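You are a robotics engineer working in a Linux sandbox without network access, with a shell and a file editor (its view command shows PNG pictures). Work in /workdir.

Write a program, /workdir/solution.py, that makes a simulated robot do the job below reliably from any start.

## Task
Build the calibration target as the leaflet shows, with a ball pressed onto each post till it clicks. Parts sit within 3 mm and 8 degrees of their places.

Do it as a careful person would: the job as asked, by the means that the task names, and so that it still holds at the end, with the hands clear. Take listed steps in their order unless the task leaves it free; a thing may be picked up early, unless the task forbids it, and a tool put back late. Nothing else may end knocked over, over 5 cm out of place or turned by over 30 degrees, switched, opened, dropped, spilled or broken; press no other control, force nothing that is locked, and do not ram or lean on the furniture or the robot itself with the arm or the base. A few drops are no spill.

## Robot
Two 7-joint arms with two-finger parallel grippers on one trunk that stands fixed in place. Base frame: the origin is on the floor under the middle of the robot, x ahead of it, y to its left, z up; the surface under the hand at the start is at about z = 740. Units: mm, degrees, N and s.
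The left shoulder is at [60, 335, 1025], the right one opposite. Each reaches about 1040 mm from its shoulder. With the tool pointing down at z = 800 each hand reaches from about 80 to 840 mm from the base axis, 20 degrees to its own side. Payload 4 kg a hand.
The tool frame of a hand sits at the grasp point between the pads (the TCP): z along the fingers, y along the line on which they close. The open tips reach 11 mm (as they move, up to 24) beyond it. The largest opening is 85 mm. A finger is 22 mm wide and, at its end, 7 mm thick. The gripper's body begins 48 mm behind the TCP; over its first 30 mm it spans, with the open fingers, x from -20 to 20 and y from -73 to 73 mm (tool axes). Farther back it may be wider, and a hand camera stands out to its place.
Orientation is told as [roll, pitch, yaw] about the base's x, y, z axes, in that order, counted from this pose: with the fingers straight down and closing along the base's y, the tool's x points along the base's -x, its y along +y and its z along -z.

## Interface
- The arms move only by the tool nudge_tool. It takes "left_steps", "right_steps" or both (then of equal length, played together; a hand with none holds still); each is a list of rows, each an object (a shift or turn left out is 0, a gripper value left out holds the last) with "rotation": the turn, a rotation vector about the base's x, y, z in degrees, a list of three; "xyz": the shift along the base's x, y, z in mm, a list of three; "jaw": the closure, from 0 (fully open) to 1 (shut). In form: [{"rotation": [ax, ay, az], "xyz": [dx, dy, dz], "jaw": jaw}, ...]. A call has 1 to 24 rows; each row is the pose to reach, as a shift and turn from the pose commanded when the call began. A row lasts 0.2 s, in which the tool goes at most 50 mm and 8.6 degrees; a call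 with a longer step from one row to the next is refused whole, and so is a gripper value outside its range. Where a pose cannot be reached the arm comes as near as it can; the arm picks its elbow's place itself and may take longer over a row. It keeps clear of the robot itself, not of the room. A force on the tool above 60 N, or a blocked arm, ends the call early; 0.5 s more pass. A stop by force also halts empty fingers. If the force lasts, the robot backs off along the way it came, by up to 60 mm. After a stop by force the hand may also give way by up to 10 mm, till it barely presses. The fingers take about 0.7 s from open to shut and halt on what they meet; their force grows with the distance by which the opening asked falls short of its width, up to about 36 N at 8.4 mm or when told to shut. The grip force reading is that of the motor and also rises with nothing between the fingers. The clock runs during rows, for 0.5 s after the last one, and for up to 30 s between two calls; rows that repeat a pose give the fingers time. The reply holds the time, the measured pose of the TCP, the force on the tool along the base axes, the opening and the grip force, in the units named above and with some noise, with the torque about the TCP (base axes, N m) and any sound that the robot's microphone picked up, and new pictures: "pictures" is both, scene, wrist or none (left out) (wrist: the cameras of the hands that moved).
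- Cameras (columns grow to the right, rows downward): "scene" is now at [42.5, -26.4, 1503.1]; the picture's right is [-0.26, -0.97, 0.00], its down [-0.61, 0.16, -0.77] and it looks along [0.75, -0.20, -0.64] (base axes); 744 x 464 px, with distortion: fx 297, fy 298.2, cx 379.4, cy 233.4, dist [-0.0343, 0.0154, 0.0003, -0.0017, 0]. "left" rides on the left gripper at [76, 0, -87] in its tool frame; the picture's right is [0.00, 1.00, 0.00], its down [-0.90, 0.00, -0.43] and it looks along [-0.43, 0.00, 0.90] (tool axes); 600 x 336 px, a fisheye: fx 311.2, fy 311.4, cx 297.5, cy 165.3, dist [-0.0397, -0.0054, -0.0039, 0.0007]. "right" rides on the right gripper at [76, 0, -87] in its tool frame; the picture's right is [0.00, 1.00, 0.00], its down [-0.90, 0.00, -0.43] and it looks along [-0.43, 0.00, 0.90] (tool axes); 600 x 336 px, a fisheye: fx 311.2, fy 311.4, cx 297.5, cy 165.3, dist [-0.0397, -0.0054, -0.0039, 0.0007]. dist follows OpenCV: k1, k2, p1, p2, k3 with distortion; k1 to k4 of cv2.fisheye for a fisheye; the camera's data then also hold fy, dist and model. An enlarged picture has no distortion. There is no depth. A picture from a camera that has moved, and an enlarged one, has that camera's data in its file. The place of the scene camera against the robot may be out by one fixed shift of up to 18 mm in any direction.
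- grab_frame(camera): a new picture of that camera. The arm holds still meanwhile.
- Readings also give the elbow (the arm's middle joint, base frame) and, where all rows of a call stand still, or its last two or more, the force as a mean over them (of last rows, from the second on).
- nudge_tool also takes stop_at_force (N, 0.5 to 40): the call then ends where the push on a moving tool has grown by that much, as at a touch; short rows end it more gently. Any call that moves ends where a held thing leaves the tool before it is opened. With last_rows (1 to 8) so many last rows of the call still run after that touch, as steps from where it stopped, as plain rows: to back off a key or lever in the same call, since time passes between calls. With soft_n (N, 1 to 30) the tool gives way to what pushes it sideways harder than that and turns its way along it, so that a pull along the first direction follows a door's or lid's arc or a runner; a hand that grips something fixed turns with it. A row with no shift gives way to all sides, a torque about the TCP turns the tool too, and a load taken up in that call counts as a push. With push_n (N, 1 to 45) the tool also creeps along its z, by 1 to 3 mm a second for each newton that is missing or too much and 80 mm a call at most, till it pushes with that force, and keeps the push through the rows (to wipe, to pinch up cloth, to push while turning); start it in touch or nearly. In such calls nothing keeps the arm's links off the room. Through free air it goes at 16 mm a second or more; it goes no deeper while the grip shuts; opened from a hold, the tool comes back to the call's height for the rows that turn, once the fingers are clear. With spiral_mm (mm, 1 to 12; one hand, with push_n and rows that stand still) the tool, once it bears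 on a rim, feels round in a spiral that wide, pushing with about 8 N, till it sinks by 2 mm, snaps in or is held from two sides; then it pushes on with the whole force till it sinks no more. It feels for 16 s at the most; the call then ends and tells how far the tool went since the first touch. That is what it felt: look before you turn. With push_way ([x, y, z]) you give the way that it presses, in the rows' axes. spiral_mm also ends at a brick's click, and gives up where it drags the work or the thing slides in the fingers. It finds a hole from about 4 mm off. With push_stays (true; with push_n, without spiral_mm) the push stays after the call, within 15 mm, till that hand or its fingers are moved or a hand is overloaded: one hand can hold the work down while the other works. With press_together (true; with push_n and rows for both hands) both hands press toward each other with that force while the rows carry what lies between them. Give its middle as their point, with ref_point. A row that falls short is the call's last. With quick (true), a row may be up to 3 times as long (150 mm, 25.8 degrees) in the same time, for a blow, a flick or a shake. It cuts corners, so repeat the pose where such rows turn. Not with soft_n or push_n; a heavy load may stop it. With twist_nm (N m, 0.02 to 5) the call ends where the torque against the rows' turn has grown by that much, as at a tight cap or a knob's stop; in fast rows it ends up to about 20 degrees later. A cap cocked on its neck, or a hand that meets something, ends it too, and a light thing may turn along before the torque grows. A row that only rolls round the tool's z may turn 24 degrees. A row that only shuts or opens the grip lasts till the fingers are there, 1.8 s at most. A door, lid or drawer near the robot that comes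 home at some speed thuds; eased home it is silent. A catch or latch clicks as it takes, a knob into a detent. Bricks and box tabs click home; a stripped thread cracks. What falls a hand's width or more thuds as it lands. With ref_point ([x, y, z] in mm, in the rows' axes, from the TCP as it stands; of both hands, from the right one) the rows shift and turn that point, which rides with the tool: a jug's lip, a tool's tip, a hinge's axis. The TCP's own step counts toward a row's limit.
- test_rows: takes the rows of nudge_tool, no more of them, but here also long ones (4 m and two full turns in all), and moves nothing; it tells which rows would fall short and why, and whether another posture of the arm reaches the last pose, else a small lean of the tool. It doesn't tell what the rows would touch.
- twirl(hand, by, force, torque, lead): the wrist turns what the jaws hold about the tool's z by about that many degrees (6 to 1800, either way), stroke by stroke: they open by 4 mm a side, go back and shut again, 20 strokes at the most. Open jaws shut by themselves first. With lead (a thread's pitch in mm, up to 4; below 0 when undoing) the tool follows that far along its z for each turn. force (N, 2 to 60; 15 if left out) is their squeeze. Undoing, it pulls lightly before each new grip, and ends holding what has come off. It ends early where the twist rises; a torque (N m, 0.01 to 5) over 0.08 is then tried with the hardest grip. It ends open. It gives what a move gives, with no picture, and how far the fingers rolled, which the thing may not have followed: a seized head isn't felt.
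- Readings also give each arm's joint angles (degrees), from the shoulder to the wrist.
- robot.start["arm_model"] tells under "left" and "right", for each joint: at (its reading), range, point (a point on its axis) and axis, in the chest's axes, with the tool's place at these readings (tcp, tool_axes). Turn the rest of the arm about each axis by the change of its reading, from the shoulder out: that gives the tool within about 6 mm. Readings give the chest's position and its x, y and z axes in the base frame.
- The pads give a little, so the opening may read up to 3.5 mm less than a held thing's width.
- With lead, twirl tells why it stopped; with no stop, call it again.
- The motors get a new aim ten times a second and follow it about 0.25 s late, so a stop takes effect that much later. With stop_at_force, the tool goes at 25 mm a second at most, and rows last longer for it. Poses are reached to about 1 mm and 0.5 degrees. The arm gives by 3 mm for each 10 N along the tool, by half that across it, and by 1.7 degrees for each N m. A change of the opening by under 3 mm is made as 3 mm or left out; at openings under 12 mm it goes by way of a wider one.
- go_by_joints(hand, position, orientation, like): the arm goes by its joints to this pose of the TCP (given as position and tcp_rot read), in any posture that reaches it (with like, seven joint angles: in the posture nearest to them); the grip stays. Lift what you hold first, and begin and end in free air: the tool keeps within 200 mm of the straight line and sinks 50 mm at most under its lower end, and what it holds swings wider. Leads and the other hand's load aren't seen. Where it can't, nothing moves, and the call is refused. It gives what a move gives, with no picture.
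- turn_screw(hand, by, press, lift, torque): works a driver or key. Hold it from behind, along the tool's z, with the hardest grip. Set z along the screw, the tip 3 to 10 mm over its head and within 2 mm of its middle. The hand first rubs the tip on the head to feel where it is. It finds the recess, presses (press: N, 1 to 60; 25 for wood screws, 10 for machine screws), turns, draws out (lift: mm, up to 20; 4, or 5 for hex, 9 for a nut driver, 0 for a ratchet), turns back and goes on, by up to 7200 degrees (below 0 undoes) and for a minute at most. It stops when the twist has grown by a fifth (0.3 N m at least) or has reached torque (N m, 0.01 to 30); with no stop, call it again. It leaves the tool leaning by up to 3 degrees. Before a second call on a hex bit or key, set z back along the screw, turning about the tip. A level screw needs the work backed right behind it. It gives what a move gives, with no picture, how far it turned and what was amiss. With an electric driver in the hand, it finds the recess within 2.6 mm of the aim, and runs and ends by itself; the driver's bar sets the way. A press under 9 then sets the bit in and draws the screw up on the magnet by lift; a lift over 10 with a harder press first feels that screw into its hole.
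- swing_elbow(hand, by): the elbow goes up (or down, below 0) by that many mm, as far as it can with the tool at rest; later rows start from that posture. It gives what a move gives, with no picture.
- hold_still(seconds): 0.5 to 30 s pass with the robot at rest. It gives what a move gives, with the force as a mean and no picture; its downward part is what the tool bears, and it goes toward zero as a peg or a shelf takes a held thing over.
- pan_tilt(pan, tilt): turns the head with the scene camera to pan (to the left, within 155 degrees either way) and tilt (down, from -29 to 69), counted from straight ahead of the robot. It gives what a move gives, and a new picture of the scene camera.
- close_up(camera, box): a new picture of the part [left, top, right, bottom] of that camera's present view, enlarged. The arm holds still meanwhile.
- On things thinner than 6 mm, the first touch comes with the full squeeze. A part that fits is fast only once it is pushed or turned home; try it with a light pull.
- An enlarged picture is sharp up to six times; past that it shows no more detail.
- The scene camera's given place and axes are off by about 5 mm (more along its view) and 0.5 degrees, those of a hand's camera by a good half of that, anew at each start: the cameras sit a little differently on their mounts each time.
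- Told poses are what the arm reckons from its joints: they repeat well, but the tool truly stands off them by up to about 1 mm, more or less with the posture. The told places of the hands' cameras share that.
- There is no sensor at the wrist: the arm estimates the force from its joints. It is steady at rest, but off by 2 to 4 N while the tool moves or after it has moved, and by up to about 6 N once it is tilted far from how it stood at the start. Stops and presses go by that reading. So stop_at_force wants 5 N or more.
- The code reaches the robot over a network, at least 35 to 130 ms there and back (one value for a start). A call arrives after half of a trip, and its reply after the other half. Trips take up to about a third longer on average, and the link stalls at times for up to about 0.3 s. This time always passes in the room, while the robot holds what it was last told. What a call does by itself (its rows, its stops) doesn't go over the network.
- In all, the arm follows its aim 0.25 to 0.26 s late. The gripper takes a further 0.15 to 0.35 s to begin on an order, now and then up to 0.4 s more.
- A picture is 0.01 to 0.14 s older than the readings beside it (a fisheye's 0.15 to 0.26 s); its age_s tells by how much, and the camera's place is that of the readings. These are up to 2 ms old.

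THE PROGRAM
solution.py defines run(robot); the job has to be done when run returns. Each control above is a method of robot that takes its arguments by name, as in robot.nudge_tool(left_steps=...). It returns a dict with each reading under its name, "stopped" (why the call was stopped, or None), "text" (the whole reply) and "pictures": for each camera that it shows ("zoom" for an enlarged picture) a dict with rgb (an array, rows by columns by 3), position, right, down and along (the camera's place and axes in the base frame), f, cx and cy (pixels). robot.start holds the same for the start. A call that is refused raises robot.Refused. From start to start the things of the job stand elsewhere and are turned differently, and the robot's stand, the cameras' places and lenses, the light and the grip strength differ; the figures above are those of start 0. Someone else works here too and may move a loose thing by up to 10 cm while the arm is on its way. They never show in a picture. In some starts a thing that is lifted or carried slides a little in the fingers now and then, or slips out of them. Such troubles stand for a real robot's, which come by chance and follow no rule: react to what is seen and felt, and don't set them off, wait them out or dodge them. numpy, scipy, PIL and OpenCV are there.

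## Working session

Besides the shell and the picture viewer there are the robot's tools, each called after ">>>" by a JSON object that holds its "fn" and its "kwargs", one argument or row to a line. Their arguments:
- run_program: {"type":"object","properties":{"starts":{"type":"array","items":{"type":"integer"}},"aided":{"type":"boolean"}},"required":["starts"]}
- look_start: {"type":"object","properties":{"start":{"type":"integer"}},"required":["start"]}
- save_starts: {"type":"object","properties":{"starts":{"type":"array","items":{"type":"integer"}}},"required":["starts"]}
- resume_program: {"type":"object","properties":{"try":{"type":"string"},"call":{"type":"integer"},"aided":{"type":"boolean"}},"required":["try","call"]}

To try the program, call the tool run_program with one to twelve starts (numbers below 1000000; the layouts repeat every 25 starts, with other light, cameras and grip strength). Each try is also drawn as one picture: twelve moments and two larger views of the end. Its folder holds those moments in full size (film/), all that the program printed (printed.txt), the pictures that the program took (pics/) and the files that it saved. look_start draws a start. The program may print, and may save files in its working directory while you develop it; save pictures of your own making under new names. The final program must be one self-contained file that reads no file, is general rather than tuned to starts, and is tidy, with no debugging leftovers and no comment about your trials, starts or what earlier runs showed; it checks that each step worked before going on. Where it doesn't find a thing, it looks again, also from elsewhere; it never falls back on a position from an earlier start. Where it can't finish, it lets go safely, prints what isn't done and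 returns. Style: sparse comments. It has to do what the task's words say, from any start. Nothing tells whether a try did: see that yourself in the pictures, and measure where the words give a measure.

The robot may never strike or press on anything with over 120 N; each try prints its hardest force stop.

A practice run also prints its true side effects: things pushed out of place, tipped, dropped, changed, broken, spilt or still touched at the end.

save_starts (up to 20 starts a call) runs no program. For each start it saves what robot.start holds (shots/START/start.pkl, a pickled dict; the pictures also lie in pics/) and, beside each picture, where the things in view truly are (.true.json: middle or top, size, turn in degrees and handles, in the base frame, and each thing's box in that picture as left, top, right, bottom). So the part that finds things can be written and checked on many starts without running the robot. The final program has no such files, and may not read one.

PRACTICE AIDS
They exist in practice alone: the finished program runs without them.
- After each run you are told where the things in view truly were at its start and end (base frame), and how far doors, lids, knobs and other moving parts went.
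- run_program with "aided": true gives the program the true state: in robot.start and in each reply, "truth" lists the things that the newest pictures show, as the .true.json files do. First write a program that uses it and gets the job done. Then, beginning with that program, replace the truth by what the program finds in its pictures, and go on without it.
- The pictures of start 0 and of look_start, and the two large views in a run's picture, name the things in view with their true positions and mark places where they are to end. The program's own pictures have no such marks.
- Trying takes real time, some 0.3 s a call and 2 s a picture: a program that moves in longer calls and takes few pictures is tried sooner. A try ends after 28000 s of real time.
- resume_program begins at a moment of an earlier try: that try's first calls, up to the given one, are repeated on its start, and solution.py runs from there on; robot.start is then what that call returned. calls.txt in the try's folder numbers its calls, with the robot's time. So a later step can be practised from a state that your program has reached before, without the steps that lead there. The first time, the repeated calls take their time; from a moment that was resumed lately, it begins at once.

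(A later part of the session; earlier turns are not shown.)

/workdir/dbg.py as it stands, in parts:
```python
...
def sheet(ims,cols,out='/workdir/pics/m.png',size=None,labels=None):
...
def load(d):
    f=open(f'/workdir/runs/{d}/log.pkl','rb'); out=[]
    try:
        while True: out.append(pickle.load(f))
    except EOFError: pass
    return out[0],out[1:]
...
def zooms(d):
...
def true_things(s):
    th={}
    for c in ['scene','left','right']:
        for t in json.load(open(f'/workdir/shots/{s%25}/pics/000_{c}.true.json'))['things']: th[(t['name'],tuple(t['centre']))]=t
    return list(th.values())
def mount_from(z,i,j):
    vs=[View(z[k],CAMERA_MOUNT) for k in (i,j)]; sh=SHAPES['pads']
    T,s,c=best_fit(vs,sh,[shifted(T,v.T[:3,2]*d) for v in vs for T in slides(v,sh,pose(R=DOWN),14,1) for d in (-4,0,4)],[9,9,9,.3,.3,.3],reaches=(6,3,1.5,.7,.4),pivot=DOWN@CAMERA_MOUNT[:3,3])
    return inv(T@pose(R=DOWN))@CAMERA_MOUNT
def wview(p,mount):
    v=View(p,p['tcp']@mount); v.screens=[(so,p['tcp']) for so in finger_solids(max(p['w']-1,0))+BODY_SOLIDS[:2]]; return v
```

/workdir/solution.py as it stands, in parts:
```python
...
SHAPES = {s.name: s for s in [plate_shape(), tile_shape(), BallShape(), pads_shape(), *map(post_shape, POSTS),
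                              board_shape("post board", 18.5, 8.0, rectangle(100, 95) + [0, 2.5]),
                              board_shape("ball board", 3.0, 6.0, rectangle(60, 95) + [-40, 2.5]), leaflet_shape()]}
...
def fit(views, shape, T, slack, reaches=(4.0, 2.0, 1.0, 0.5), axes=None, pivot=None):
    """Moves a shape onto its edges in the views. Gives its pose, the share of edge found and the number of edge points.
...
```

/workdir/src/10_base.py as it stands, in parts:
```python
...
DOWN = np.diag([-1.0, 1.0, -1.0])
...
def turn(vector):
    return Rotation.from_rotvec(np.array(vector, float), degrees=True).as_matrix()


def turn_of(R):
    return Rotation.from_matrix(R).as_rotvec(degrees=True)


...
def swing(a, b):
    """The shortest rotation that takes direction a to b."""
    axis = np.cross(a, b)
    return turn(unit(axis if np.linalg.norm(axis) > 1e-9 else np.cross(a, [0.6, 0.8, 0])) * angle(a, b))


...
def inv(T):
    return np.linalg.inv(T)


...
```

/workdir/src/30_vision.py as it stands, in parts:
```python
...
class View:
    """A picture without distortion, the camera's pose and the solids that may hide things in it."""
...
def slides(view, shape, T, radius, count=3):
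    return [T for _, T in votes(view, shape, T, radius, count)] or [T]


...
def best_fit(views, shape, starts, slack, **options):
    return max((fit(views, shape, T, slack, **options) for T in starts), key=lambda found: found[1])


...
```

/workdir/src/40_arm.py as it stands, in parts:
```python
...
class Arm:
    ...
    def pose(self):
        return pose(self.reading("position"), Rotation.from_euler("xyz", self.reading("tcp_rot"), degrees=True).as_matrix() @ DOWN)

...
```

```bash
cd /workdir && cat runs/010_start7/printed.txt | head -120; python3 - <<'E'
exec(open('dbg.py').read())
z=zooms('010_start7'); print(len(z))
sheet([p['rgb'] for p in z[:24]],6,size=300,labels=[f"{p['n']}{p['cam'][0]}" for p in z[:24]])
E
```

```text
tile right cost 2.2 (array([ 0., -0.,  0.]), np.float64(132.0000000000217)) (array([ 0., -0.,  0.]), np.float64(-162.00000000005394))
calib right 0.82 [ 74.04  -0.13 -84.76]
  seen [ 478.81 -222.57  739.97] yaw -138.6 tilt 0.0 0.96 truth [ 478. -224.  740.] yaw -138.0 tilt 0.0
  down: [ 478.  -222.4  772.8] F[ 0.4 -0.2  0.9] w59.1 g0.2 stop= 
  shut: [ 478.  -222.3  772.8] F[0.4 0.  1. ] w43.9 g24.7 stop= 
  lift: [ 478.2 -222.9  812.7] F[ 0.8 -1.4  0.8] w43.9 g24.4 stop= 
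  in hand [-0.01  0.13 -0.1 ] yaw -0.3 tilt 0.3 0.92
  plate [611.5  -92.38 761.93] yaw -72.6 tilt 0.0 0.82
  aim [610.5  -92.67 786.86]
  over: [610.5 -92.8 806.8] F[ 0.1 -0.7 -0.1] w43.9 g25.1 stop= 
  in: [610.  -92.7 788.9] F[-1.7 -0.4  1.3] w43.9 g24.4 stop=stopped in row 7 (right hand): the force on the tool changed 
  rest: [610.  -92.7 788.9] F[-1.7 -0.5  1.1] w43.9 g25.4 stop= 
  push: [610.4 -92.4 788.7] F[-5.8 -2.9 14.4] w43.9 g24.9 stop= 
    []
  rest: [610.4 -92.4 788.7] F[-5.8 -2.8 14.4] w43.9 g25.0 stop= 
  open: [610.2 -92.6 788.7] F[-1.6 -0.5  1.2] w59.1 g0.1 stop= 
blue left cost 2.22 (array([ -9.15, -20.55,   0.  ]), np.float64(155.99999999999997)) (array([ -4.92, -21.95,   0.  ]), np.float64(167.36019646586507))
calib left 0.92 [ 79.13  -0.21 -83.1 ]
  seen [684.22 120.71 748.94] yaw -84.2 tilt 0.0 0.74 truth [684. 121. 749.] yaw -84.0 tilt 0.0
  down: [678.1 123.1 825.4] F[0.9 0.5 0.2] w28.8 g0.0 stop= 
  shut: [678.2 123.1 825.4] F[1.  0.4 0.2] w14.0 g24.3 stop= 
  lift: [677.5 123.2 865.5] F[ 0.4  0.8 -0.6] w14.0 g24.7 stop= 
  in hand [-1.15 -1.77 -0.26] yaw -0.4 tilt 1.5 0.64
  plate [611.03 -93.34 761.8 ] yaw -72.4 tilt 0.1 0.64
  aim [ 657.87 -140.19  824.4 ]
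  over: [ 658.3 -140.7  844.6] F[ 0.5  1.5 -0.6] w14.0 g24.6 stop= 
  in: [ 658.9 -141.1  838.2] F[0.8 0.6 0.2] w14.0 g24.9 stop=stopped in row 5 (left hand): the force on the tool changed  
  rest: [ 658.3 -140.8  837.9] F[ 1.1  0.6 -0.3] w14.0 g24.4 stop= 
  push: [ 660.  -141.   825.8] F[-3.7  4.6 13.1] w14.0 g25.0 stop= 
    []
  rest: [ 660.2 -141.1  825.8] F[-3.5  4.5 13. ] w14.0 g24.9 stop= 
  open: [ 660.2 -141.   825.8] F[-0.4  1.3  0. ] w28.8 g0.0 stop= 
green left cost 1.12 (array([ 0., -0.,  0.]), np.float64(91.00000000005552)) (array([-0.05,  0.03,  0.  ]), np.float64(167.55111614818387))
  seen [462.66 269.92 740.62] yaw -147.8 tilt 0.0 0.58 truth [460. 268. 740.] yaw -149.0 tilt 0.0
  down: [463.1 269.7 798.1] F[-0.3  0.  -0.3] w29.2 g0.1 stop= 
  shut: [463.1 269.7 798.2] F[-0.1  0.  -0.1] w14.0 g25.5 stop= 
  lift: [462.7 270.  838.3] F[-1.2 -0.1 -0.1] w14.0 g25.1 stop= 
  in hand [-0.11 -0.3  -0.7 ] yaw -1.1 tilt 0.4 0.72
  plate [610.76 -93.33 761.69] yaw -72.6 tilt 0.0 0.72
  aim [626.73 -23.44 805.92]
  over: [626.7 -23.9 826.2] F[-0.9  1.  -0.9] w14.0 g25.0 stop= 
  in: [627.1 -23.8 808.4] F[-0.4  1.2 -0.3] w14.0 g25.4 stop=stopped in row 8 (left hand): the force on the tool changed  
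  rest: [627.1 -23.9 808.4] F[-0.2  1.1 -0.5] w14.0 g24.8 stop= 
  push: [627.2 -24.  808.2] F[-3.   2.5 14.1] w14.0 g24.3 stop= 
    []
  rest: [627.2 -24.  808.2] F[-3.   2.4 14. ] w14.0 g25.0 stop= 
  open: [626.9 -23.7 808.4] F[-0.2  1.6 -0.5] w28.8 g0.1 stop= 
yellow left cost 1.54 (array([ -9.64, -11.49,   0.  ]), np.float64(139.99999999999997)) (array([ -3.29, -14.6 ,   0.  ]), np.float64(167.45033448156136))
  seen [651.06 258.8  749.02] yaw 79.9 tilt 0.0 0.68 truth [651. 259. 749.] yaw 80.0 tilt 0.0
  down: [648.2 261.5 794.5] F[ 0.  -0.1  0.2] w28.8 g0.0 stop= 
  shut: [648.1 261.7 794.3] F[ 0.  -0.2  0.2] w14.0 g25.0 stop= 
  lift: [647.5 262.1 834.9] F[ 0.1  1.  -0.5] w14.0 g24.9 stop= 
  in hand [-0.15 -0.31 -0.09] yaw -0.2 tilt 0.1 0.56
  plate [611.11 -93.61 761.64] yaw -72.5 tilt 0.1 0.65
  aim [ 591.11 -162.54  793.11]
  over: [ 591.4 -162.4  813.5] F[ 1.3  1.8 -1.2] w14.0 g24.7 stop= 
  in: [ 591.2 -162.7  795. ] F[0.7 0.7 0.6] w14.0 g24.5 stop=stopped in row 8 (left hand): the force on the tool changed  
  rest: [ 591.2 -162.7  795. ] F[1.  0.4 0.3] w14.0 g24.8 stop= 
  push: [ 591.4 -162.9  794.8] F[-5.3  5.8 14.7] w14.0 g24.5 stop= 
    []
  rest: [ 591.4 -162.9  794.8] F[-5.2  5.9 14.6] w14.0 g24.5 stop= 
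  open: [ 591.3 -162.7  794.9] F[ 0.8  0.3 -0.9] w28.8 g0.1 stop= 
red left cost 1.0 (array([ 0., -0.,  0.]), np.float64(170.99999999995265)) (array([-0.08,  0.02,  0.  ]), np.float64(2.535609161740634))
  seen [578.72 209.47 748.7 ] yaw -84.1 tilt 0.0 0.62 truth [579. 210. 749.] yaw -84.0 tilt 0.0
  down: [579.  210.3 792. ] F[-0.7  1.4  0.3] w28.8 g0.0 stop= 
  shut: [578.9 210.3 791.9] F[-0.8  1.2  0.3] w14.0 g25.2 stop= 
  lift: [578.9 210.2 832.9] F[ 1.1  0.3 -1.8] w14.0 g24.8 stop= 
  in hand [-0.06 -0.03 -0.05] yaw 0.1 tilt 0.1 0.8
  plate [611.86 -93.15 761.83] yaw -72.5 tilt 0.0 0.7
  aim [558.86 -44.88 791.06]
  over: [557.9 -45.4 811. ] F[-0.2  0.9 -0.4] w14.0 g24.7 stop= 
  in: [558.9 -45.4 792.9] F[-0.3  0.3  1.3] w14.0 g24.7 stop=stopped in row 7 (left hand): the force on the tool changed  
  rest: [558.9 -45.4 792.9] F[0.  0.2 0.9] w14.0 g25.0 stop= 
  push: [559.1 -45.5 792.7] F[-4.4  4.1 14.3] w14.0 g25.0 stop= 
    []
  rest: [559.1 -45.5 792.7] F[-4.5  3.9 14.3] w14.0 g24.7 stop= 
  open: [559.8 -45.5 792.8] F[-0.5 -0.5  0.1] w28.8 g0.0 stop= 
ball right cost 1.0 (array([ 0., -0.,  0.]), np.float64(135.00000000001606)) (array([-0.02, -0.01,  0.  ]), np.float64(2.487646609577477))
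  seen [ 642.59 -269.44  761.04] yaw 105.0 tilt 0.0 0.56 truth [ 642. -271.  761.] yaw 105.0 tilt 0.0
  down: [ 642.6 -269.2  777.4] F[-0.7 -0.8  1.1] w42.8 g0.0 stop= 
  shut: [ 642.7 -269.3  777.8] F[-0.8 -0.7  1.4] w27.6 g24.9 stop= 
  lift: [ 642.9 -269.3  817.8] F[ 0.  -2.3  1. ] w27.6 g25.1 stop= 
  in hand [-0.19  0.01  0.03] yaw -0.0 tilt 0.0 0.37
  plate [612.13 -92.44 762.18] yaw -72.6 tilt 0.0 0.62
  aim [559.37 -44.14 810.86]
  over: [559.1 -44.6 824.5] F[ 0.4 -0.2  3.2] w27.6 g24.8 stop= 
  in: [560.1 -43.2 813.7] F[ 0.3 -1.5  2.7] w27.6 g25.4 stop=stopped in row 6 (right hand): the force on the tool changed 
  rest: [560.2 -44.2 813.8] F[-0.2 -1.3  1.4] w27.6 g24.8 stop= 
  push: [561.7 -43.3 793. ] F[-1.2 -2.6 17. ] w27.1 g24.6 stop= 
    ['heard: snap']
  rest: [561.6 -43.2 793. ] F[-1.2 -2.4 16.8] w27.1 g24.7 stop= 
  open: [561.6 -43.5 793.2] F[-0.8 -0.8  1.1] w42.8 g0.0 stop= 
ball right cost 1.54 (array([ -8.82, -12.14,   0.  ]), np.float64(-36.00000000000003)) (array([ 6.93, 13.26,  0.  ]), np.float64(152.42673199065237))
  seen [ 791.7  -373.44  752.51] yaw 84.0 tilt 0.0 0.56 truth [ 790. -374.  752.] yaw 84.0 tilt 0.0
  down: [ 788.2 -371.   768.4] F[-0.9  0.4  1.4] w43.2 g0.0 stop= 
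  shut: [ 787.9 -370.2  768.9] F[-0.6 -1.2  0.9] w27.6 g24.6 stop= 
  lift: [ 788.  -370.8  808.6] F[-1.4  0.2  0.7] w27.6 g24.5 stop= 
  in hand [ 0.38  0.69 -0.17] yaw 0.0 tilt 0.0 0.55
  plate [611.92 -92.23 762.27] yaw -72.7 tilt 0.0 0.52
  aim [ 599.58 -164.1   826.8 ]
  over: [ 599.6 -164.6  840.7] F[ 0.5 -0.7  0.1] w27.6 g24.1 stop= 
  in: [ 599.7 -164.2  829.9] F[-0.7 -1.4  2. ] w27.6 g25.0 stop=stopped in row 5 (right hand): the force on the tool changed 
  rest: [ 599.7 -164.2  829.9] F[-0.7 -1.4  1.7] w27.6 g24.7 stop= 
  push: [ 602.1 -162.9  812.8] F[-1.1 -2.2 19.6] w27.1 g24.4 stop= 
    ['heard: snap']
  rest: [ 602.  -162.9  812.6] F[-1.3 -2.4 19.9] w27.1 g24.7 stop= 
  open: [ 601.9 -162.9  812.8] F[-0.3 -1.1  2.1] w42.8 g0.0 stop= 
ball right cost 1.54 (array([ -4.39, -14.34,   0.  ]), np.float64(-17.00000000000001)) (array([12.7 ,  7.96,  0.  ]), np.float64(122.25918665979724))
  seen [ 789.91 -208.84  752.96] yaw -77.0 tilt 0.0 0.5 truth [ 788. -210.  752.] yaw -77.0 tilt 0.0
  down: [ 786.3 -207.7  769.6] F[ 0.4 -0.6  1.2] w42.8 g0.0 stop= 
  shut: [ 786.1 -207.4  769.4] F[ 0.4 -0.4  1.3] w27.6 g24.4 stop= 
  lift: [ 785.5 -207.5  809.9] F[-0.2  0.8  1.3] w27.6 g24.8 stop= 
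  in hand [-0.25 -0.44 -0.1 ] yaw 0.0 tilt 0.0 0.51
  plate [611.38 -90.98 761.89] yaw -72.7 tilt 0.1 0.56
  aim [629.16 -24.13 842.51]
  over: [629.  -24.4 857.4] F[ 1.  -0.6  0.7] w27.6 g24.3 stop= 
  in: [629.9 -24.3 846. ] F[-1.3 -2.3  2.3] w27.6 g24.5 stop=stopped in row 6 (right hand): the force on the tool changed 
  rest: [629.2 -24.4 846.3] F[ 0.7 -1.7  1.7] w27.6 g24.8 stop= 
  push: [632.9 -22.5 830.6] F[-0.9 -1.6 20.4] w27.1 g25.1 stop= 
    ['heard: snap']
58
```

View /workdir/pics/m.png

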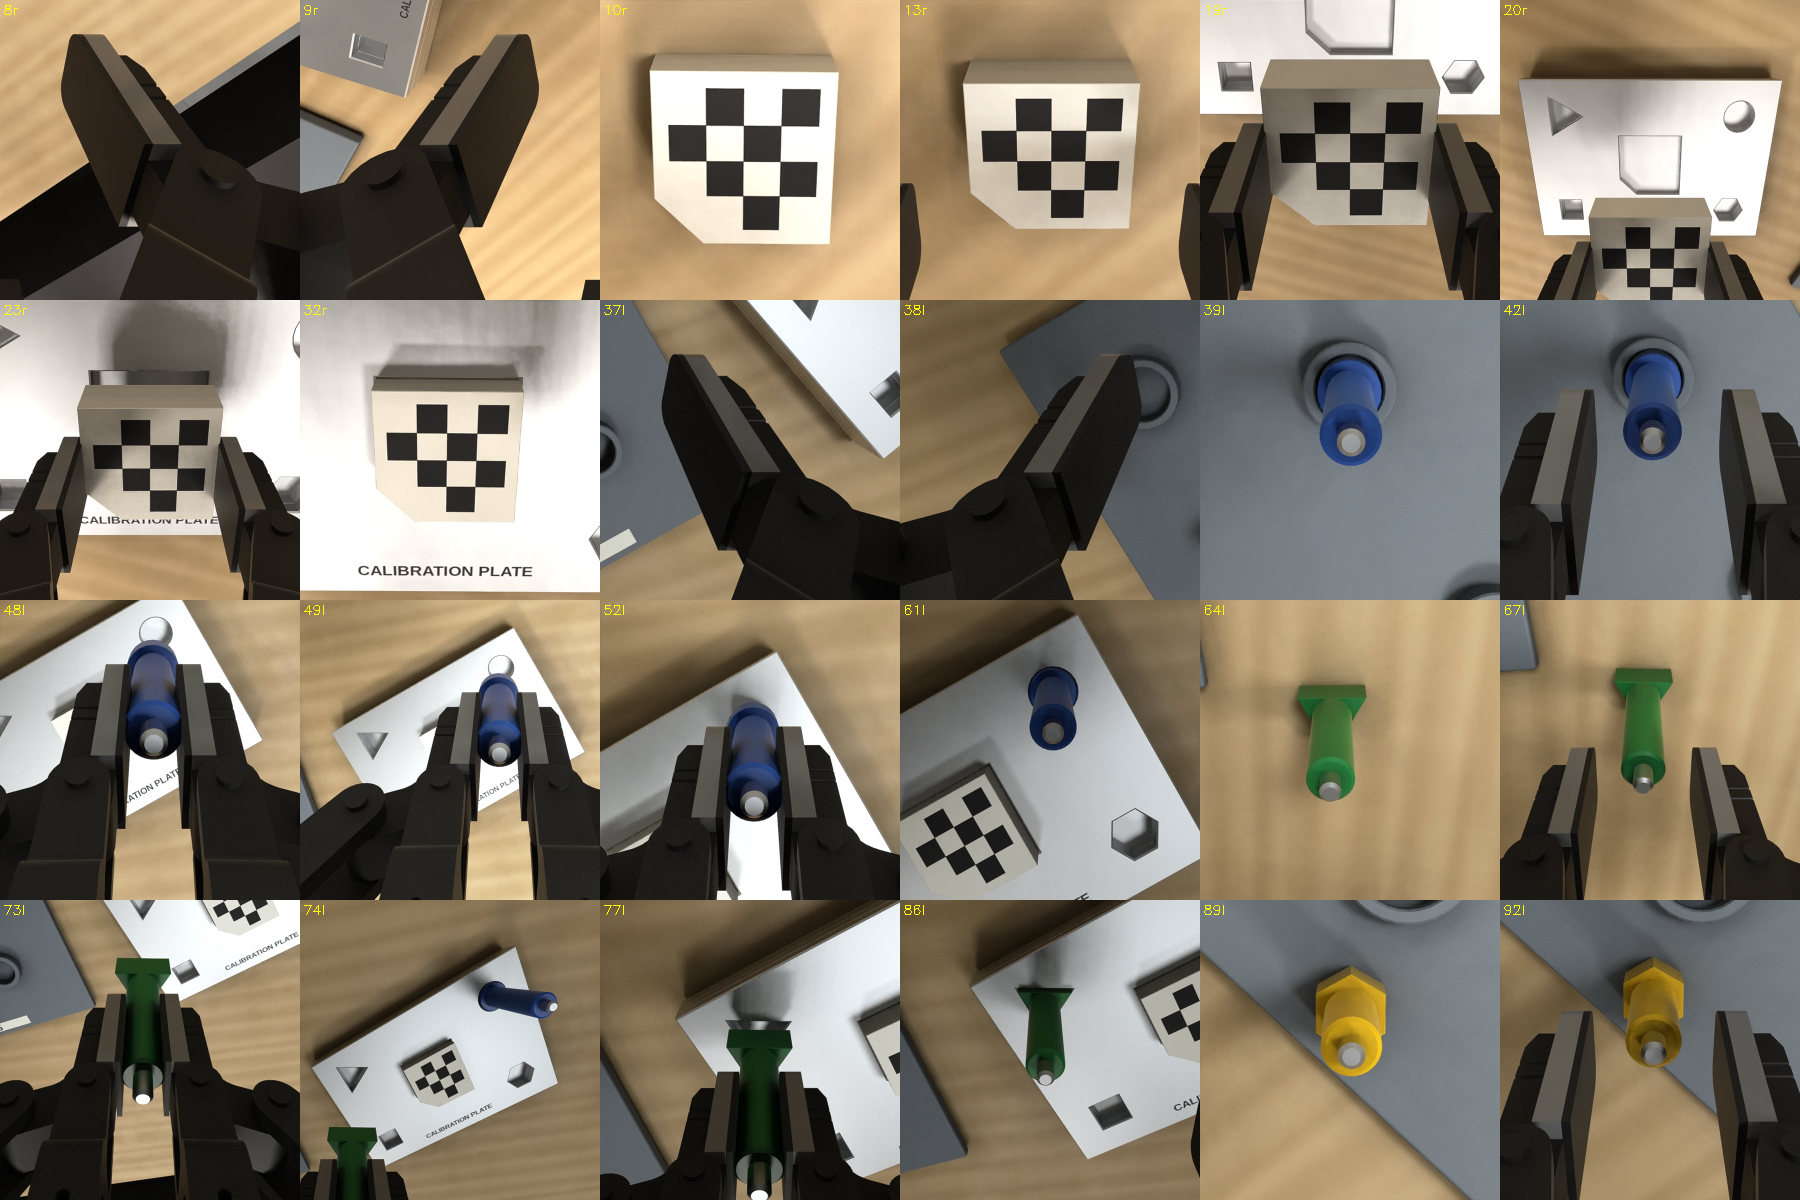

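View /workdir/pics/leaf.png

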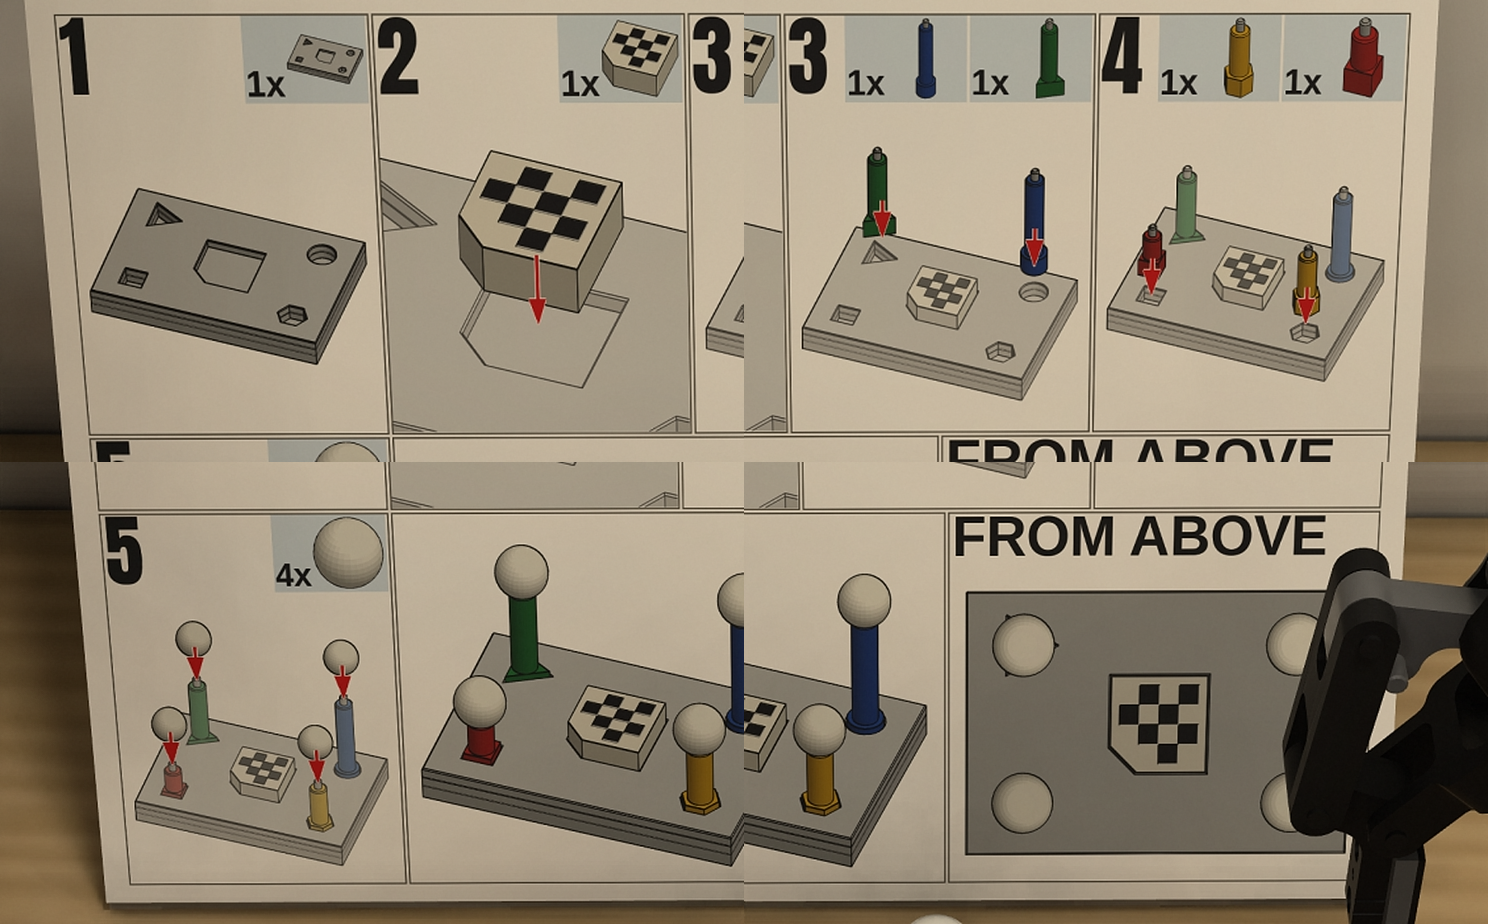

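```bash
cd /workdir && python3 - <<'E'
exec(open('dbg.py').read())
z=zooms('010_start7'); print(len(z))
sheet([p['rgb'] for p in z[34:58]],6,size=280,labels=[f"{p['n']}{p['cam'][0]}" for p in z[34:58]],out='/workdir/pics/m2.png')
E
cat an8.py an7.py
```

```text
58
exec(open('/workdir/dbg.py').read())
import time
V={}
for s in (0,1,2,4,9,13,17,19,22):
    z=zooms(f'008_start{s}'); th={t['name']:t for t in true_things(s)+[t for p in z for t in p['truth'] or []]}
    v=mosaic(z[:4],told(z[0])); t0=time.time()
    F=[find_plate(v,20),*find_boards(v,20),find_leaflet(v,20)]
    print(s,round(time.time()-t0,1),[(t.name[:4],t.T[:3,3].round().tolist(),round(heading(t.T)),round(float(sc),2)) for t,sc in F]); print('    ',[(th[n]['centre'][:2],th[n]['yaw']) for n in ('socket plate','post board','ball board','calibration leaflet')])
    fx=[Thing(k,pose([*th[n]['centre'][:2],zz],turn(Z*th[n]['yaw']))) for n,k,zz in (('socket plate','plate',762),('post board','post board',740),('ball board','ball board',740))]
    v.T,sc=register(v,fx); lf,sc2=find_leaflet(v,.1)
    wood=np.median(v.sample(v.project(np.stack(np.meshgrid(np.arange(320,450,10.),np.arange(-400,400,10.),[740.]),-1)[:,:,0])).reshape(-1,3),0)
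    white=np.median(v.sample(v.project(place(lf.T,[[x,139.5*.95,264.5*.95] for x in range(130,190,5)]))[None])[0],0)
    print('    ',round(sc,2),show(lf.T),round(sc2,2),wood,wood/white*white.mean()/wood.mean())
    v.memory={}; V[s]=(v.rgb,v.f,v.centre,v.T,[(t.name,t.T) for t in fx+[lf]])
pickle.dump(V,open('V.pkl','wb'))
exec(open('/workdir/dbg.py').read())
import time
ims=[]
for s in (0,1,2,4,9,13,17,19,22):
    z=zooms(f'008_start{s}'); th={t['name']:t for t in true_things(s)+[t for p in z for t in p['truth'] or []]}
    v=mosaic(z[:4],told(z[0])); t0=time.time()
    B=sweep(v,drawn(rectangle(220,220),0,10,PLAIN),749,np.arange(0,90,3),3); t1=time.time()
    P=sweep(v,joined([drawn(rectangle(176,120),0,8,PLAIN),drawn(rectangle(46,46),0,6,PLAIN)]+[drawn(disc(10,8)+p[3],0,9,PLAIN) for p in POSTS.values()]),762,np.arange(0,180,4),3)
    print(s,round(t1-t0,1),round(time.time()-t1,1),[show(T)[:-9] for T in B],[show(T)[:-9] for T in P]); print('    ',[(th[n]['centre'][:2],th[n]['yaw']) for n in ('post board','ball board','socket plate')])
    # register by truth
    lines=[]
    for n,k,zz in (('post board','post board',740),('ball board','ball board',740),('socket plate','plate',762)):
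        T=pose([*th[n]['centre'][:2],zz],turn(Z*th[n]['yaw'])); e=SHAPES[k].edges(place(inv(T),v.eye)); lines.append((place(T,e[0]),e[1]@T[:3,:3].T,e[2]@T[:3,:3].T,e[3]))
    al=joined(lines); sh=Shape('all',[],[Solid(al[0])],al)
    T,sc,_=best_fit([v],sh,[shifted(T,d*v.T[:3,2]) for d in (-15,0,15) for T in slides(v,sh,shifted(np.eye(4),d*v.T[:3,2]),40,1)][:0]+[T for d in (-20,-10,0,10,20) for T in slides(v,sh,shifted(np.eye(4),d*v.T[:3,2]),40,1)],[20,20,20,1,1,1],reaches=(6,4,2,1))
    v.T=inv(T)@v.T; print('    reg',round(sc,2),v.T[:3,3]-z[0]['position'],turn_of(T[:3,:3]))
    lf=th['calibration leaflet']; L0=pose([*lf['centre'][:2],740],turn(Z*lf['yaw']))@pose([0,-96,0])
    res=[]
    for lean in (14,17,20,23,26,29):
        sh2=leaflet_shape(lean=lean); L,sc,_=best_fit([v],sh2,slides(v,sh2,L0,20,1),[20,20,.01,.01,.01,3],reaches=(8,4,2,1)); res.append((round(sc,2),lean,(inv(L0)@L)[:3,3].round(1).tolist(),L,sh2))
    b=max(res,key=lambda r:r[0]); print('    leaf',[r[0] for r in res],b[1:3])
    im=overlay(v,sh,np.eye(4)); overlay(v,b[4],b[3],im); ims.append(im[:650,250:1250])
sheet(ims[:2],1)
```

View /workdir/pics/m2.png

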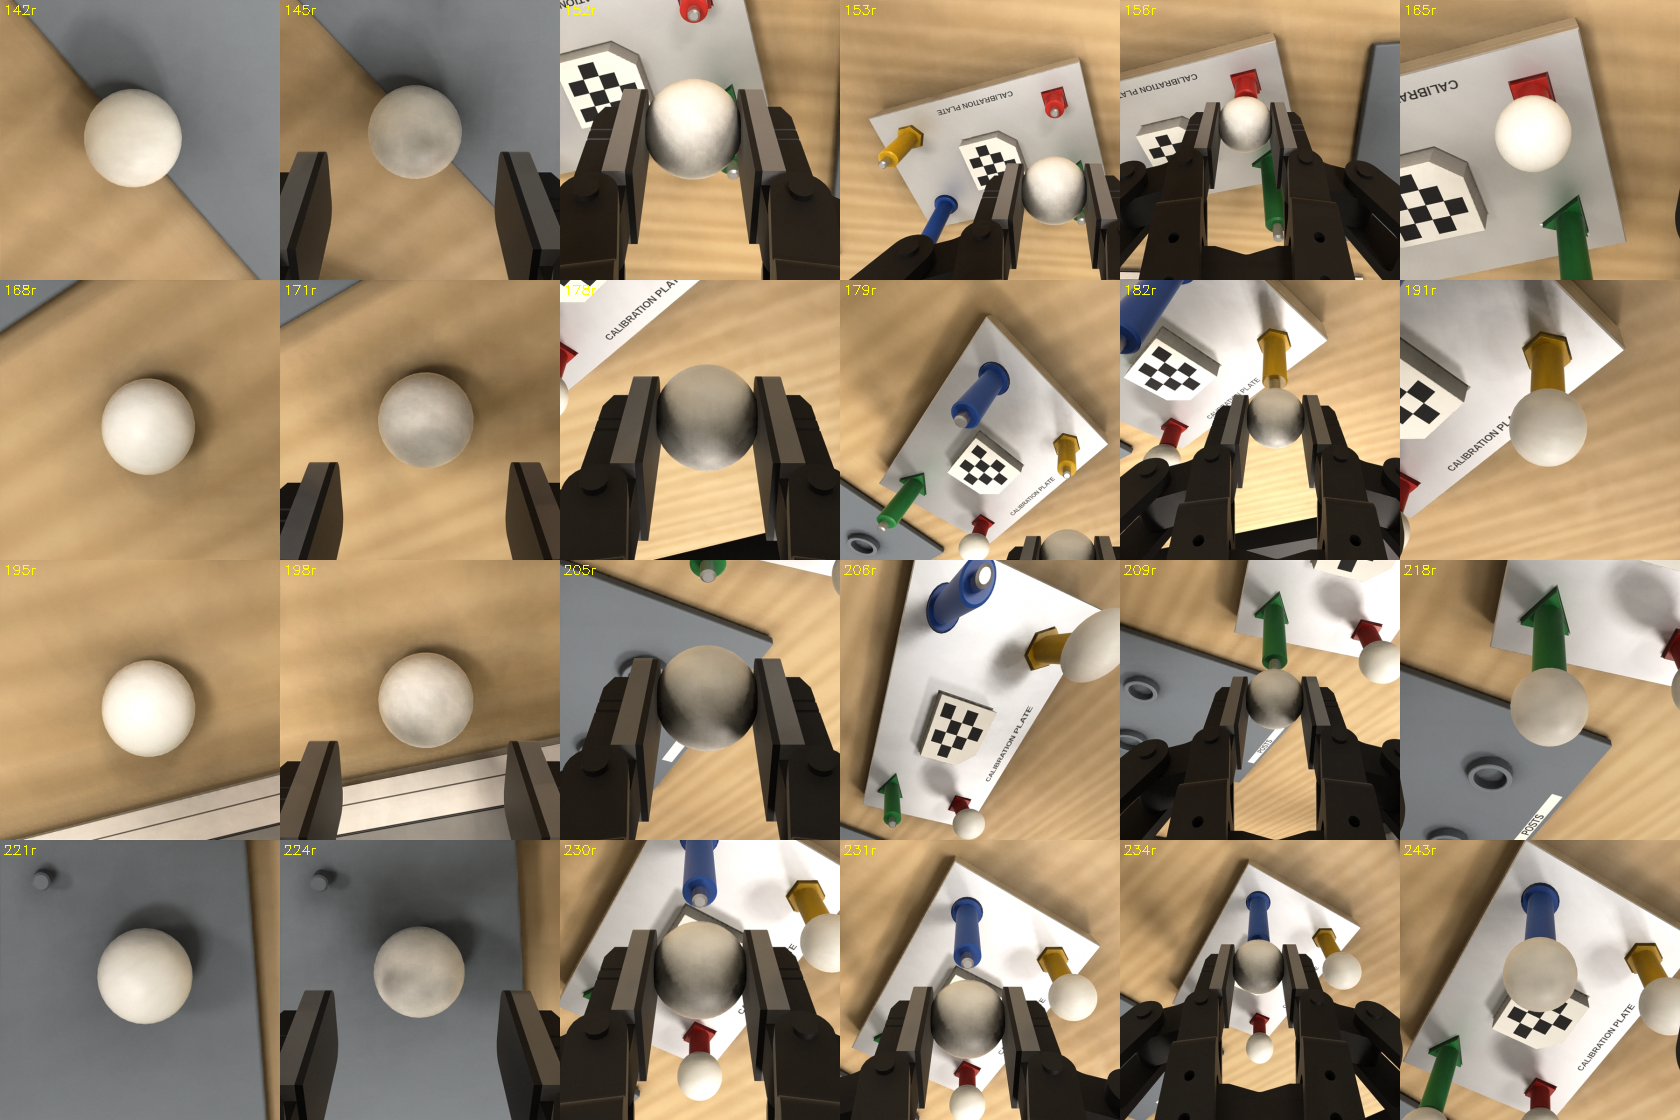

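```bash
cd /workdir && python3 - <<'E'
exec(open('dbg.py').read())
V=pickle.load(open('V.pkl','rb'))
sheet([np.clip(V[s][0],0,255).astype(np.uint8) for s in (13,22,19,2)],2,size=950)
for s in (13,22):
  for t in true_things(s):
    if not any(k in t['name'] for k in ('post','ball','tile','plate')): print(s,t['name'],t['centre'],t['size'],t['yaw'],t['foot_top_z'])
print(V[13][0].shape,V[13][1])
st,calls=load('010_start0')
for n,(name,k,r) in enumerate(calls[-3:]): print(name,r['text'][-500:] if not isinstance(r,str) else r)
E
tail -20 runs/010_start0/printed.txt
```

```text
(890, 1472, 3) 950.7
nudge_tool 
right_position: [679.2, -369.3, 822.2]
right_tcp_rot: [-0.1, 0.0, -125.4]
right_wrist_force: [-0.5, 2.0, -2.4]
right_wrist_torque: [-0.34, -0.17, -0.23]
right_gripper_width: 43.9
right_gripper_force: 34.8
right_joint angles: [-14.8, 56.7, -25.6, 62.1, 23.3, 65.9, 44.7]
right_elbow: [397.1, -425.0, 1258.2]
right joints allow a turn about the tool's z of: [260.0, -150.0]
chest position: [-0.1, 0.0, 1024.7]
chest axes: [[1.0, 0.0, 0.0], [0.0, 1.0, 0.0], [0.0, 0.0, 1.0]]
head pan, tilt: [0.1, 51.1]
nudge_tool 8]
right_wrist_torque: [-0.05, -0.18, -0.09]
right_gripper_width: 0.0
right_gripper_force: 22.0
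right_joint angles: [-7.8, 49.9, -23.8, 59.6, 18.9, 73.6, 30.4]
right_elbow: [375.9, -379.0, 1298.0]
right joints allow a turn about the tool's z of: [230.0, -160.0]
chest position: [-0.1, 0.0, 1024.7]
chest axes: [[1.0, 0.0001, 0.0], [-0.0001, 1.0, 0.0], [0.0, 0.0, 1.0]]
head pan, tilt: [0.1, 51.1]
stopped in row 5 (right hand): the held thing left the tool; the commanded pose is now the measured one
hold_still eft_elbow: [71.0, 357.0, 1445.0]
right_position: [670.7, -303.1, 903.2]
right_tcp_rot: [0.2, 0.1, -136.1]
right_wrist_force: [-0.5, 1.4, 0.3]
right_mean force: [-0.53, 1.4, 0.36]
right_wrist_torque: [-0.01, -0.15, -0.05]
right_gripper_width: 0.0
right_gripper_force: 27.1
right_joint angles: [-7.8, 49.9, -23.8, 59.6, 18.9, 73.7, 30.4]
right_elbow: [377.0, -378.9, 1298.2]
chest position: [-0.1, 0.0, 1024.7]
chest axes: [[1.0, 0.0, 0.0], [0.0, 1.0, 0.0], [0.0, 0.0, 1.0]]
head pan, tilt: [0.1, 51.1]
head pan, tilt: [0.1, 51.1]
stopped in row 5 (right hand): the held thing left the tool; the commanded pose is now the measured one
Traceback (most recent call last):
  File "solution.py", line 972, in run
    _run(_Rec(robot))
    ~~~~^^^^^^^^^^^^^
  File "solution.py", line 952, in run
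    job([t for t in things if t.name==n][0],seats(n,plate.T),15)
    ~~~^^^^^^^^^^^^^^^^^^^^^^^^^^^^^^^^^^^^^^^^^^^^^^^^^^^^^^^^^
  File "solution.py", line 935, in job
    go(a,aloft(plate.T@goal@inv(grip),place(grip,sh.points),CEIL))
    ~~^^^^^^^^^^^^^^^^^^^^^^^^^^^^^^^^^^^^^^^^^^^^^^^^^^^^^^^^^^^^
  File "solution.py", line 912, in go
    if not a.is_at(T): print('NOT AT',show(T),show(a.pose),r['text'][-400:]); raise Trouble()
                                                                              ^^^^^^^^^^^^^^^
<run_path>.Trouble
```

View /workdir/pics/m.png

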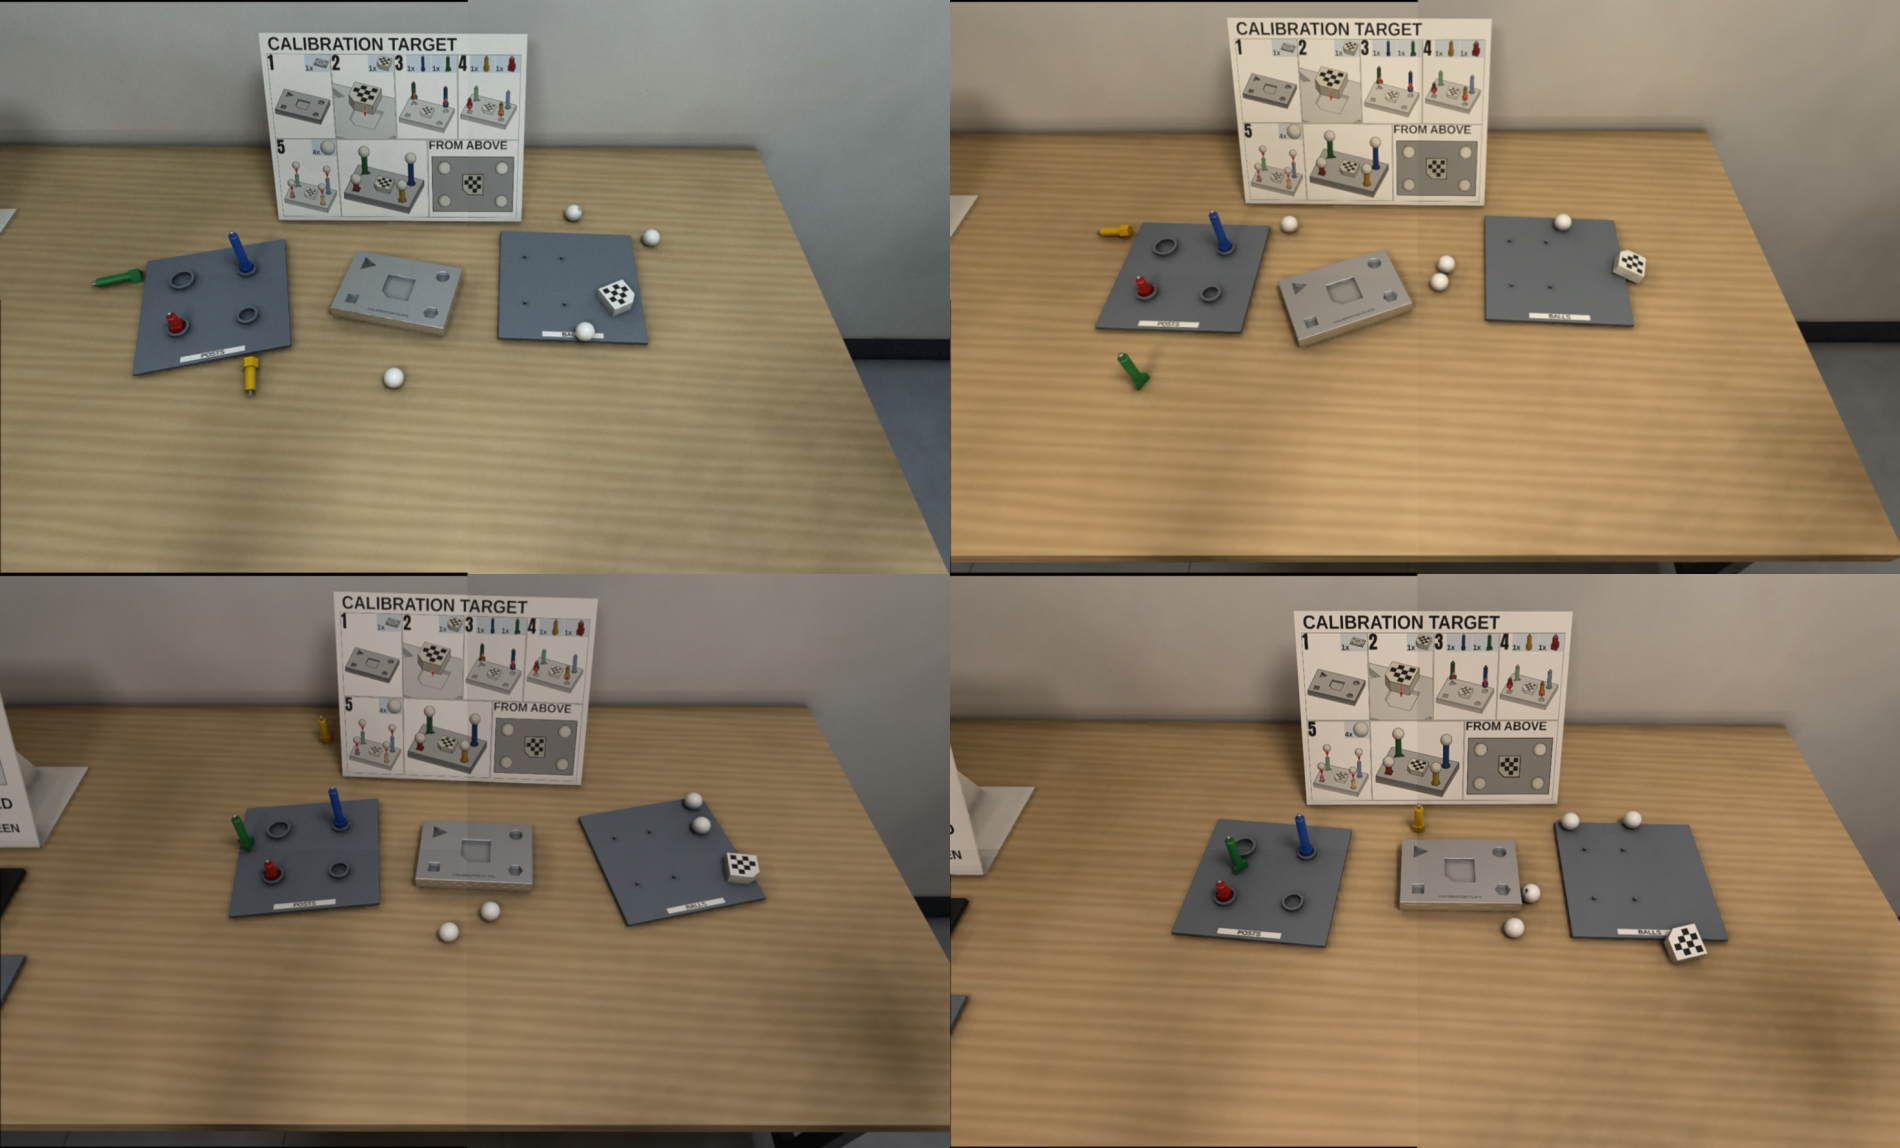

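```bash
cd /workdir && cat > an10.py <<'E'
exec(open('/workdir/dbg.py').read())
sh=SHAPES['pads']; pl=SHAPES['plate']
for s in (0,1,2,4,9,13,17,19,22):
    z=zooms(f'008_start{s}'); th={t['name']:t for t in true_things(s)}
    P0=pose([*th['socket plate']['centre'][:2],762],turn(Z*th['socket plate']['yaw']))
    for b in (4,8):
        m=mount_from(z,b+1,b+2); out=f'{s} {z[b]["cam"][0]} '
        for it in range(2):
            vs=[wview(z[k],m) for k in (b,b+3)]
            fs=[best_fit([v],pl,slides(v,pl,P0,10,2),[8,8,8,1,1,3]) for v in vs]
            out+=' | '+' '.join(f"{(T[:3,3]-P0[:3,3]).round(1)} t{(turn_of(swing(Z,T[:3,2]))@z[k]['tcp'][:3,:3])[:2].round(2)} {sc:.2f}" for (T,sc,_),k in zip(fs,(b,b+3)))
            if it==0:
                w=np.mean([turn_of(swing(T[:3,2],Z))@z[k]['tcp'][:3,:3] for (T,_,_),k in zip(fs,(b,b+3))],0)
                m=pose(R=turn(w))@m
                pv=[View(z[k],m) for k in (b+1,b+2)]
                T,sc,_=fit(pv,sh,pose(R=DOWN),[3,3,3,.01,.01,.3],reaches=(1.5,.7,.4)); m=inv(T@pose(R=DOWN))@m; out+=f' pads {sc:.2f}'
        print(out.replace('  ',' ').replace('  ',' '))
E
python3 an10.py
```

```text
0 l | [ 0.5 -0.2 -0.4] t[ 0.14 -0.23] 0.73 [-0.7 0.2 -0.3] t[-0.05 0.04] 0.74 pads 0.81 | [ 0.2 -0.2 -0.5] t[ 0.1 -0.14] 0.73 [-0.7 -0.1 -0.3] t[-0.1 0.13] 0.74
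0 r | [ 1.5 -0.4 0.2] t[-0.08 -0.58] 0.69 [-0.1 -1.6 0.3] t[-0.37 -0.17] 0.79 pads 0.92 | [ 0.3 -0.7 -0.1] t[ 0.14 -0.21] 0.70 [-0.2 -0.5 0.1] t[-0.16 0.18] 0.79
1 l | [ 0.8 0.8 -1. ] t[-0.04 -0.32] 0.76 [-0.4 1.4 -0.6] t[ 0.22 -0.15] 0.79 pads 0.88 | [ 0.1 0.8 -1.1] t[-0.13 -0.09] 0.76 [-0.4 0.8 -0.6] t[0.14 0.08] 0.79
1 r | [1.4 0.4 0.1] t[-0.28 -0.43] 0.75 [-0.1 -0.4 -0.1] t[ 0.1 -0.31] 0.74 pads 0.90 | [ 0.4 0.5 -0.1] t[-0.19 -0.08] 0.75 [-0. 0.6 -0.1] t[0.19 0.04] 0.75
2 l | [ 1. 0.2 -0.1] t[ 0.12 -0.59] 0.68 [-1. 0.6 0. ] t[-0.16 -0.24] 0.69 pads 0.90 | [-0.1 -0.3 -0.3] t[ 0.13 -0.19] 0.68 [-0.5 -0.5 0.1] t[-0.15 0.16] 0.69
2 r | [ 0.2 0.8 -0.7] t[-0.28 -0.26] 0.61 [ 0.4 0.7 -0.3] t[-0.38 0.58] 0.61 pads 0.84 | [ 0.3 -0.2 -0.6] t[ 0.04 -0.4 ] 0.61 [-0.5 0.4 -0.5] t[-0.1 0.41] 0.60
4 l | [ 0.7 0. -0.1] t[ 0.13 -0.41] 0.71 [-1. 0.6 -0. ] t[-0.05 -0.06] 0.72 pads 0.87 | [ 0. -0.1 -0.2] t[ 0.09 -0.18] 0.71 [-0.9 0.1 -0. ] t[-0.09 0.17] 0.72
4 r | [-0.8 1.4 -0.6] t[-0.01 0.11] 0.74 [-0.1 1.6 -0.2] t[-0.06 0.47] 0.78 pads 0.89 | [-0.1 1. -0.4] t[ 0.02 -0.17] 0.74 [-0.4 1. -0.2] t[-0.03 0.2 ] 0.79
9 l | [ 1.4 0.9 -0.1] t[-0.01 -0.17] 0.76 [1. 0.9 0.1] t[-0.07 0.09] 0.77 pads 0.84 | [ 1.4 0.8 -0.1] t[ 0.03 -0.13] 0.76 [1.1 0.8 0.1] t[-0.04 0.13] 0.77
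9 r | [ 1.4 -0.1 -0.1] t[-0.05 -0.5 ] 0.70 [ 0.3 -1.1 -0.2] t[-0.25 -0.08] 0.78 pads 0.89 | [ 0.6 -0.3 -0.3] t[ 0.09 -0.22] 0.70 [ 0.3 -0.3 -0.2] t[-0.11 0.2 ] 0.78
13 l | [-0.1 0.2 0.2] t[ 0.13 -0.08] 0.71 [-0.1 -0.2 0.4] t[-0.15 0.2 ] 0.68 pads 0.90 | [0.1 0.2 0.3] t[ 0.13 -0.13] 0.71 [-0.2 -0.1 0.4] t[-0.14 0.14] 0.68
13 r | [1.2 0.3 0.8] t[-0.1 -0.38] 0.76 [-0.2 0.3 0.5] t[-0.05 0.04] 0.84 pads 0.90 | [0.6 0.2 0.7] t[-0.03 -0.21] 0.76 [-0.2 0.7 0.5] t[0.02 0.2 ] 0.84
17 l | [ 0.5 0.3 -0.5] t[ 0.05 -0.23] 0.78 [-0.1 0.8 -0.4] t[-0.01 -0.03] 0.77 pads 0.87 | [ 0.1 0.3 -0.6] t[ 0.03 -0.1 ] 0.78 [-0.1 0.5 -0.4] t[-0.03 0.09] 0.77
17 r | [ 1.4 -0.3 -0. ] t[-0.13 -0.44] 0.82 [-0.3 -0.8 -0.1] t[-0.07 -0.09] 0.84 pads 0.88 | [ 0.6 -0.3 -0.3] t[-0.03 -0.18] 0.82 [-0.3 -0.1 -0.2] t[0.03 0.17] 0.84
19 l | [ 0. 0.3 -0.8] t[ 0.05 -0.12] 0.70 [-0.5 0.5 -0.5] t[-0.08 0.09] 0.71 pads 0.87 | [ 0. 0.2 -0.8] t[ 0.06 -0.11] 0.70 [-0.5 0.5 -0.5] t[-0.07 0.11] 0.71
19 r | [ 0.8 0.5 -0.3] t[-0.11 -0.33] 0.70 [-0.3 -0.4 -0.1] t[-0.13 0.1 ] 0.79 pads 0.88 | [ 0.4 0.3 -0.4] t[ 0.01 -0.22] 0.70 [-0.5 -0.1 -0.2] t[-0.02 0.22] 0.78
22 l | [ 2.1 0.4 -0.2] t[ 0.07 -0.43] 0.81 [ 0.6 1.1 -0. ] t[ 0.35 -0.11] 0.80 pads 0.81 | [ 1.2 0.7 -0.3] t[-0.14 -0.16] 0.81 [ 0.4 0.3 -0. ] t[0.16 0.15] 0.80
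22 r | [ 0.8 -0. -0.2] t[-0.15 -0.21] 0.78 [-0.7 -0.2 -0.4] t[ 0.23 -0.21] 0.74 pads 0.90 | [ 0.2 0.3 -0.3] t[-0.19 -0.01] 0.77 [-0.4 0.3 -0.3] t[ 0.2 -0.02] 0.74
```

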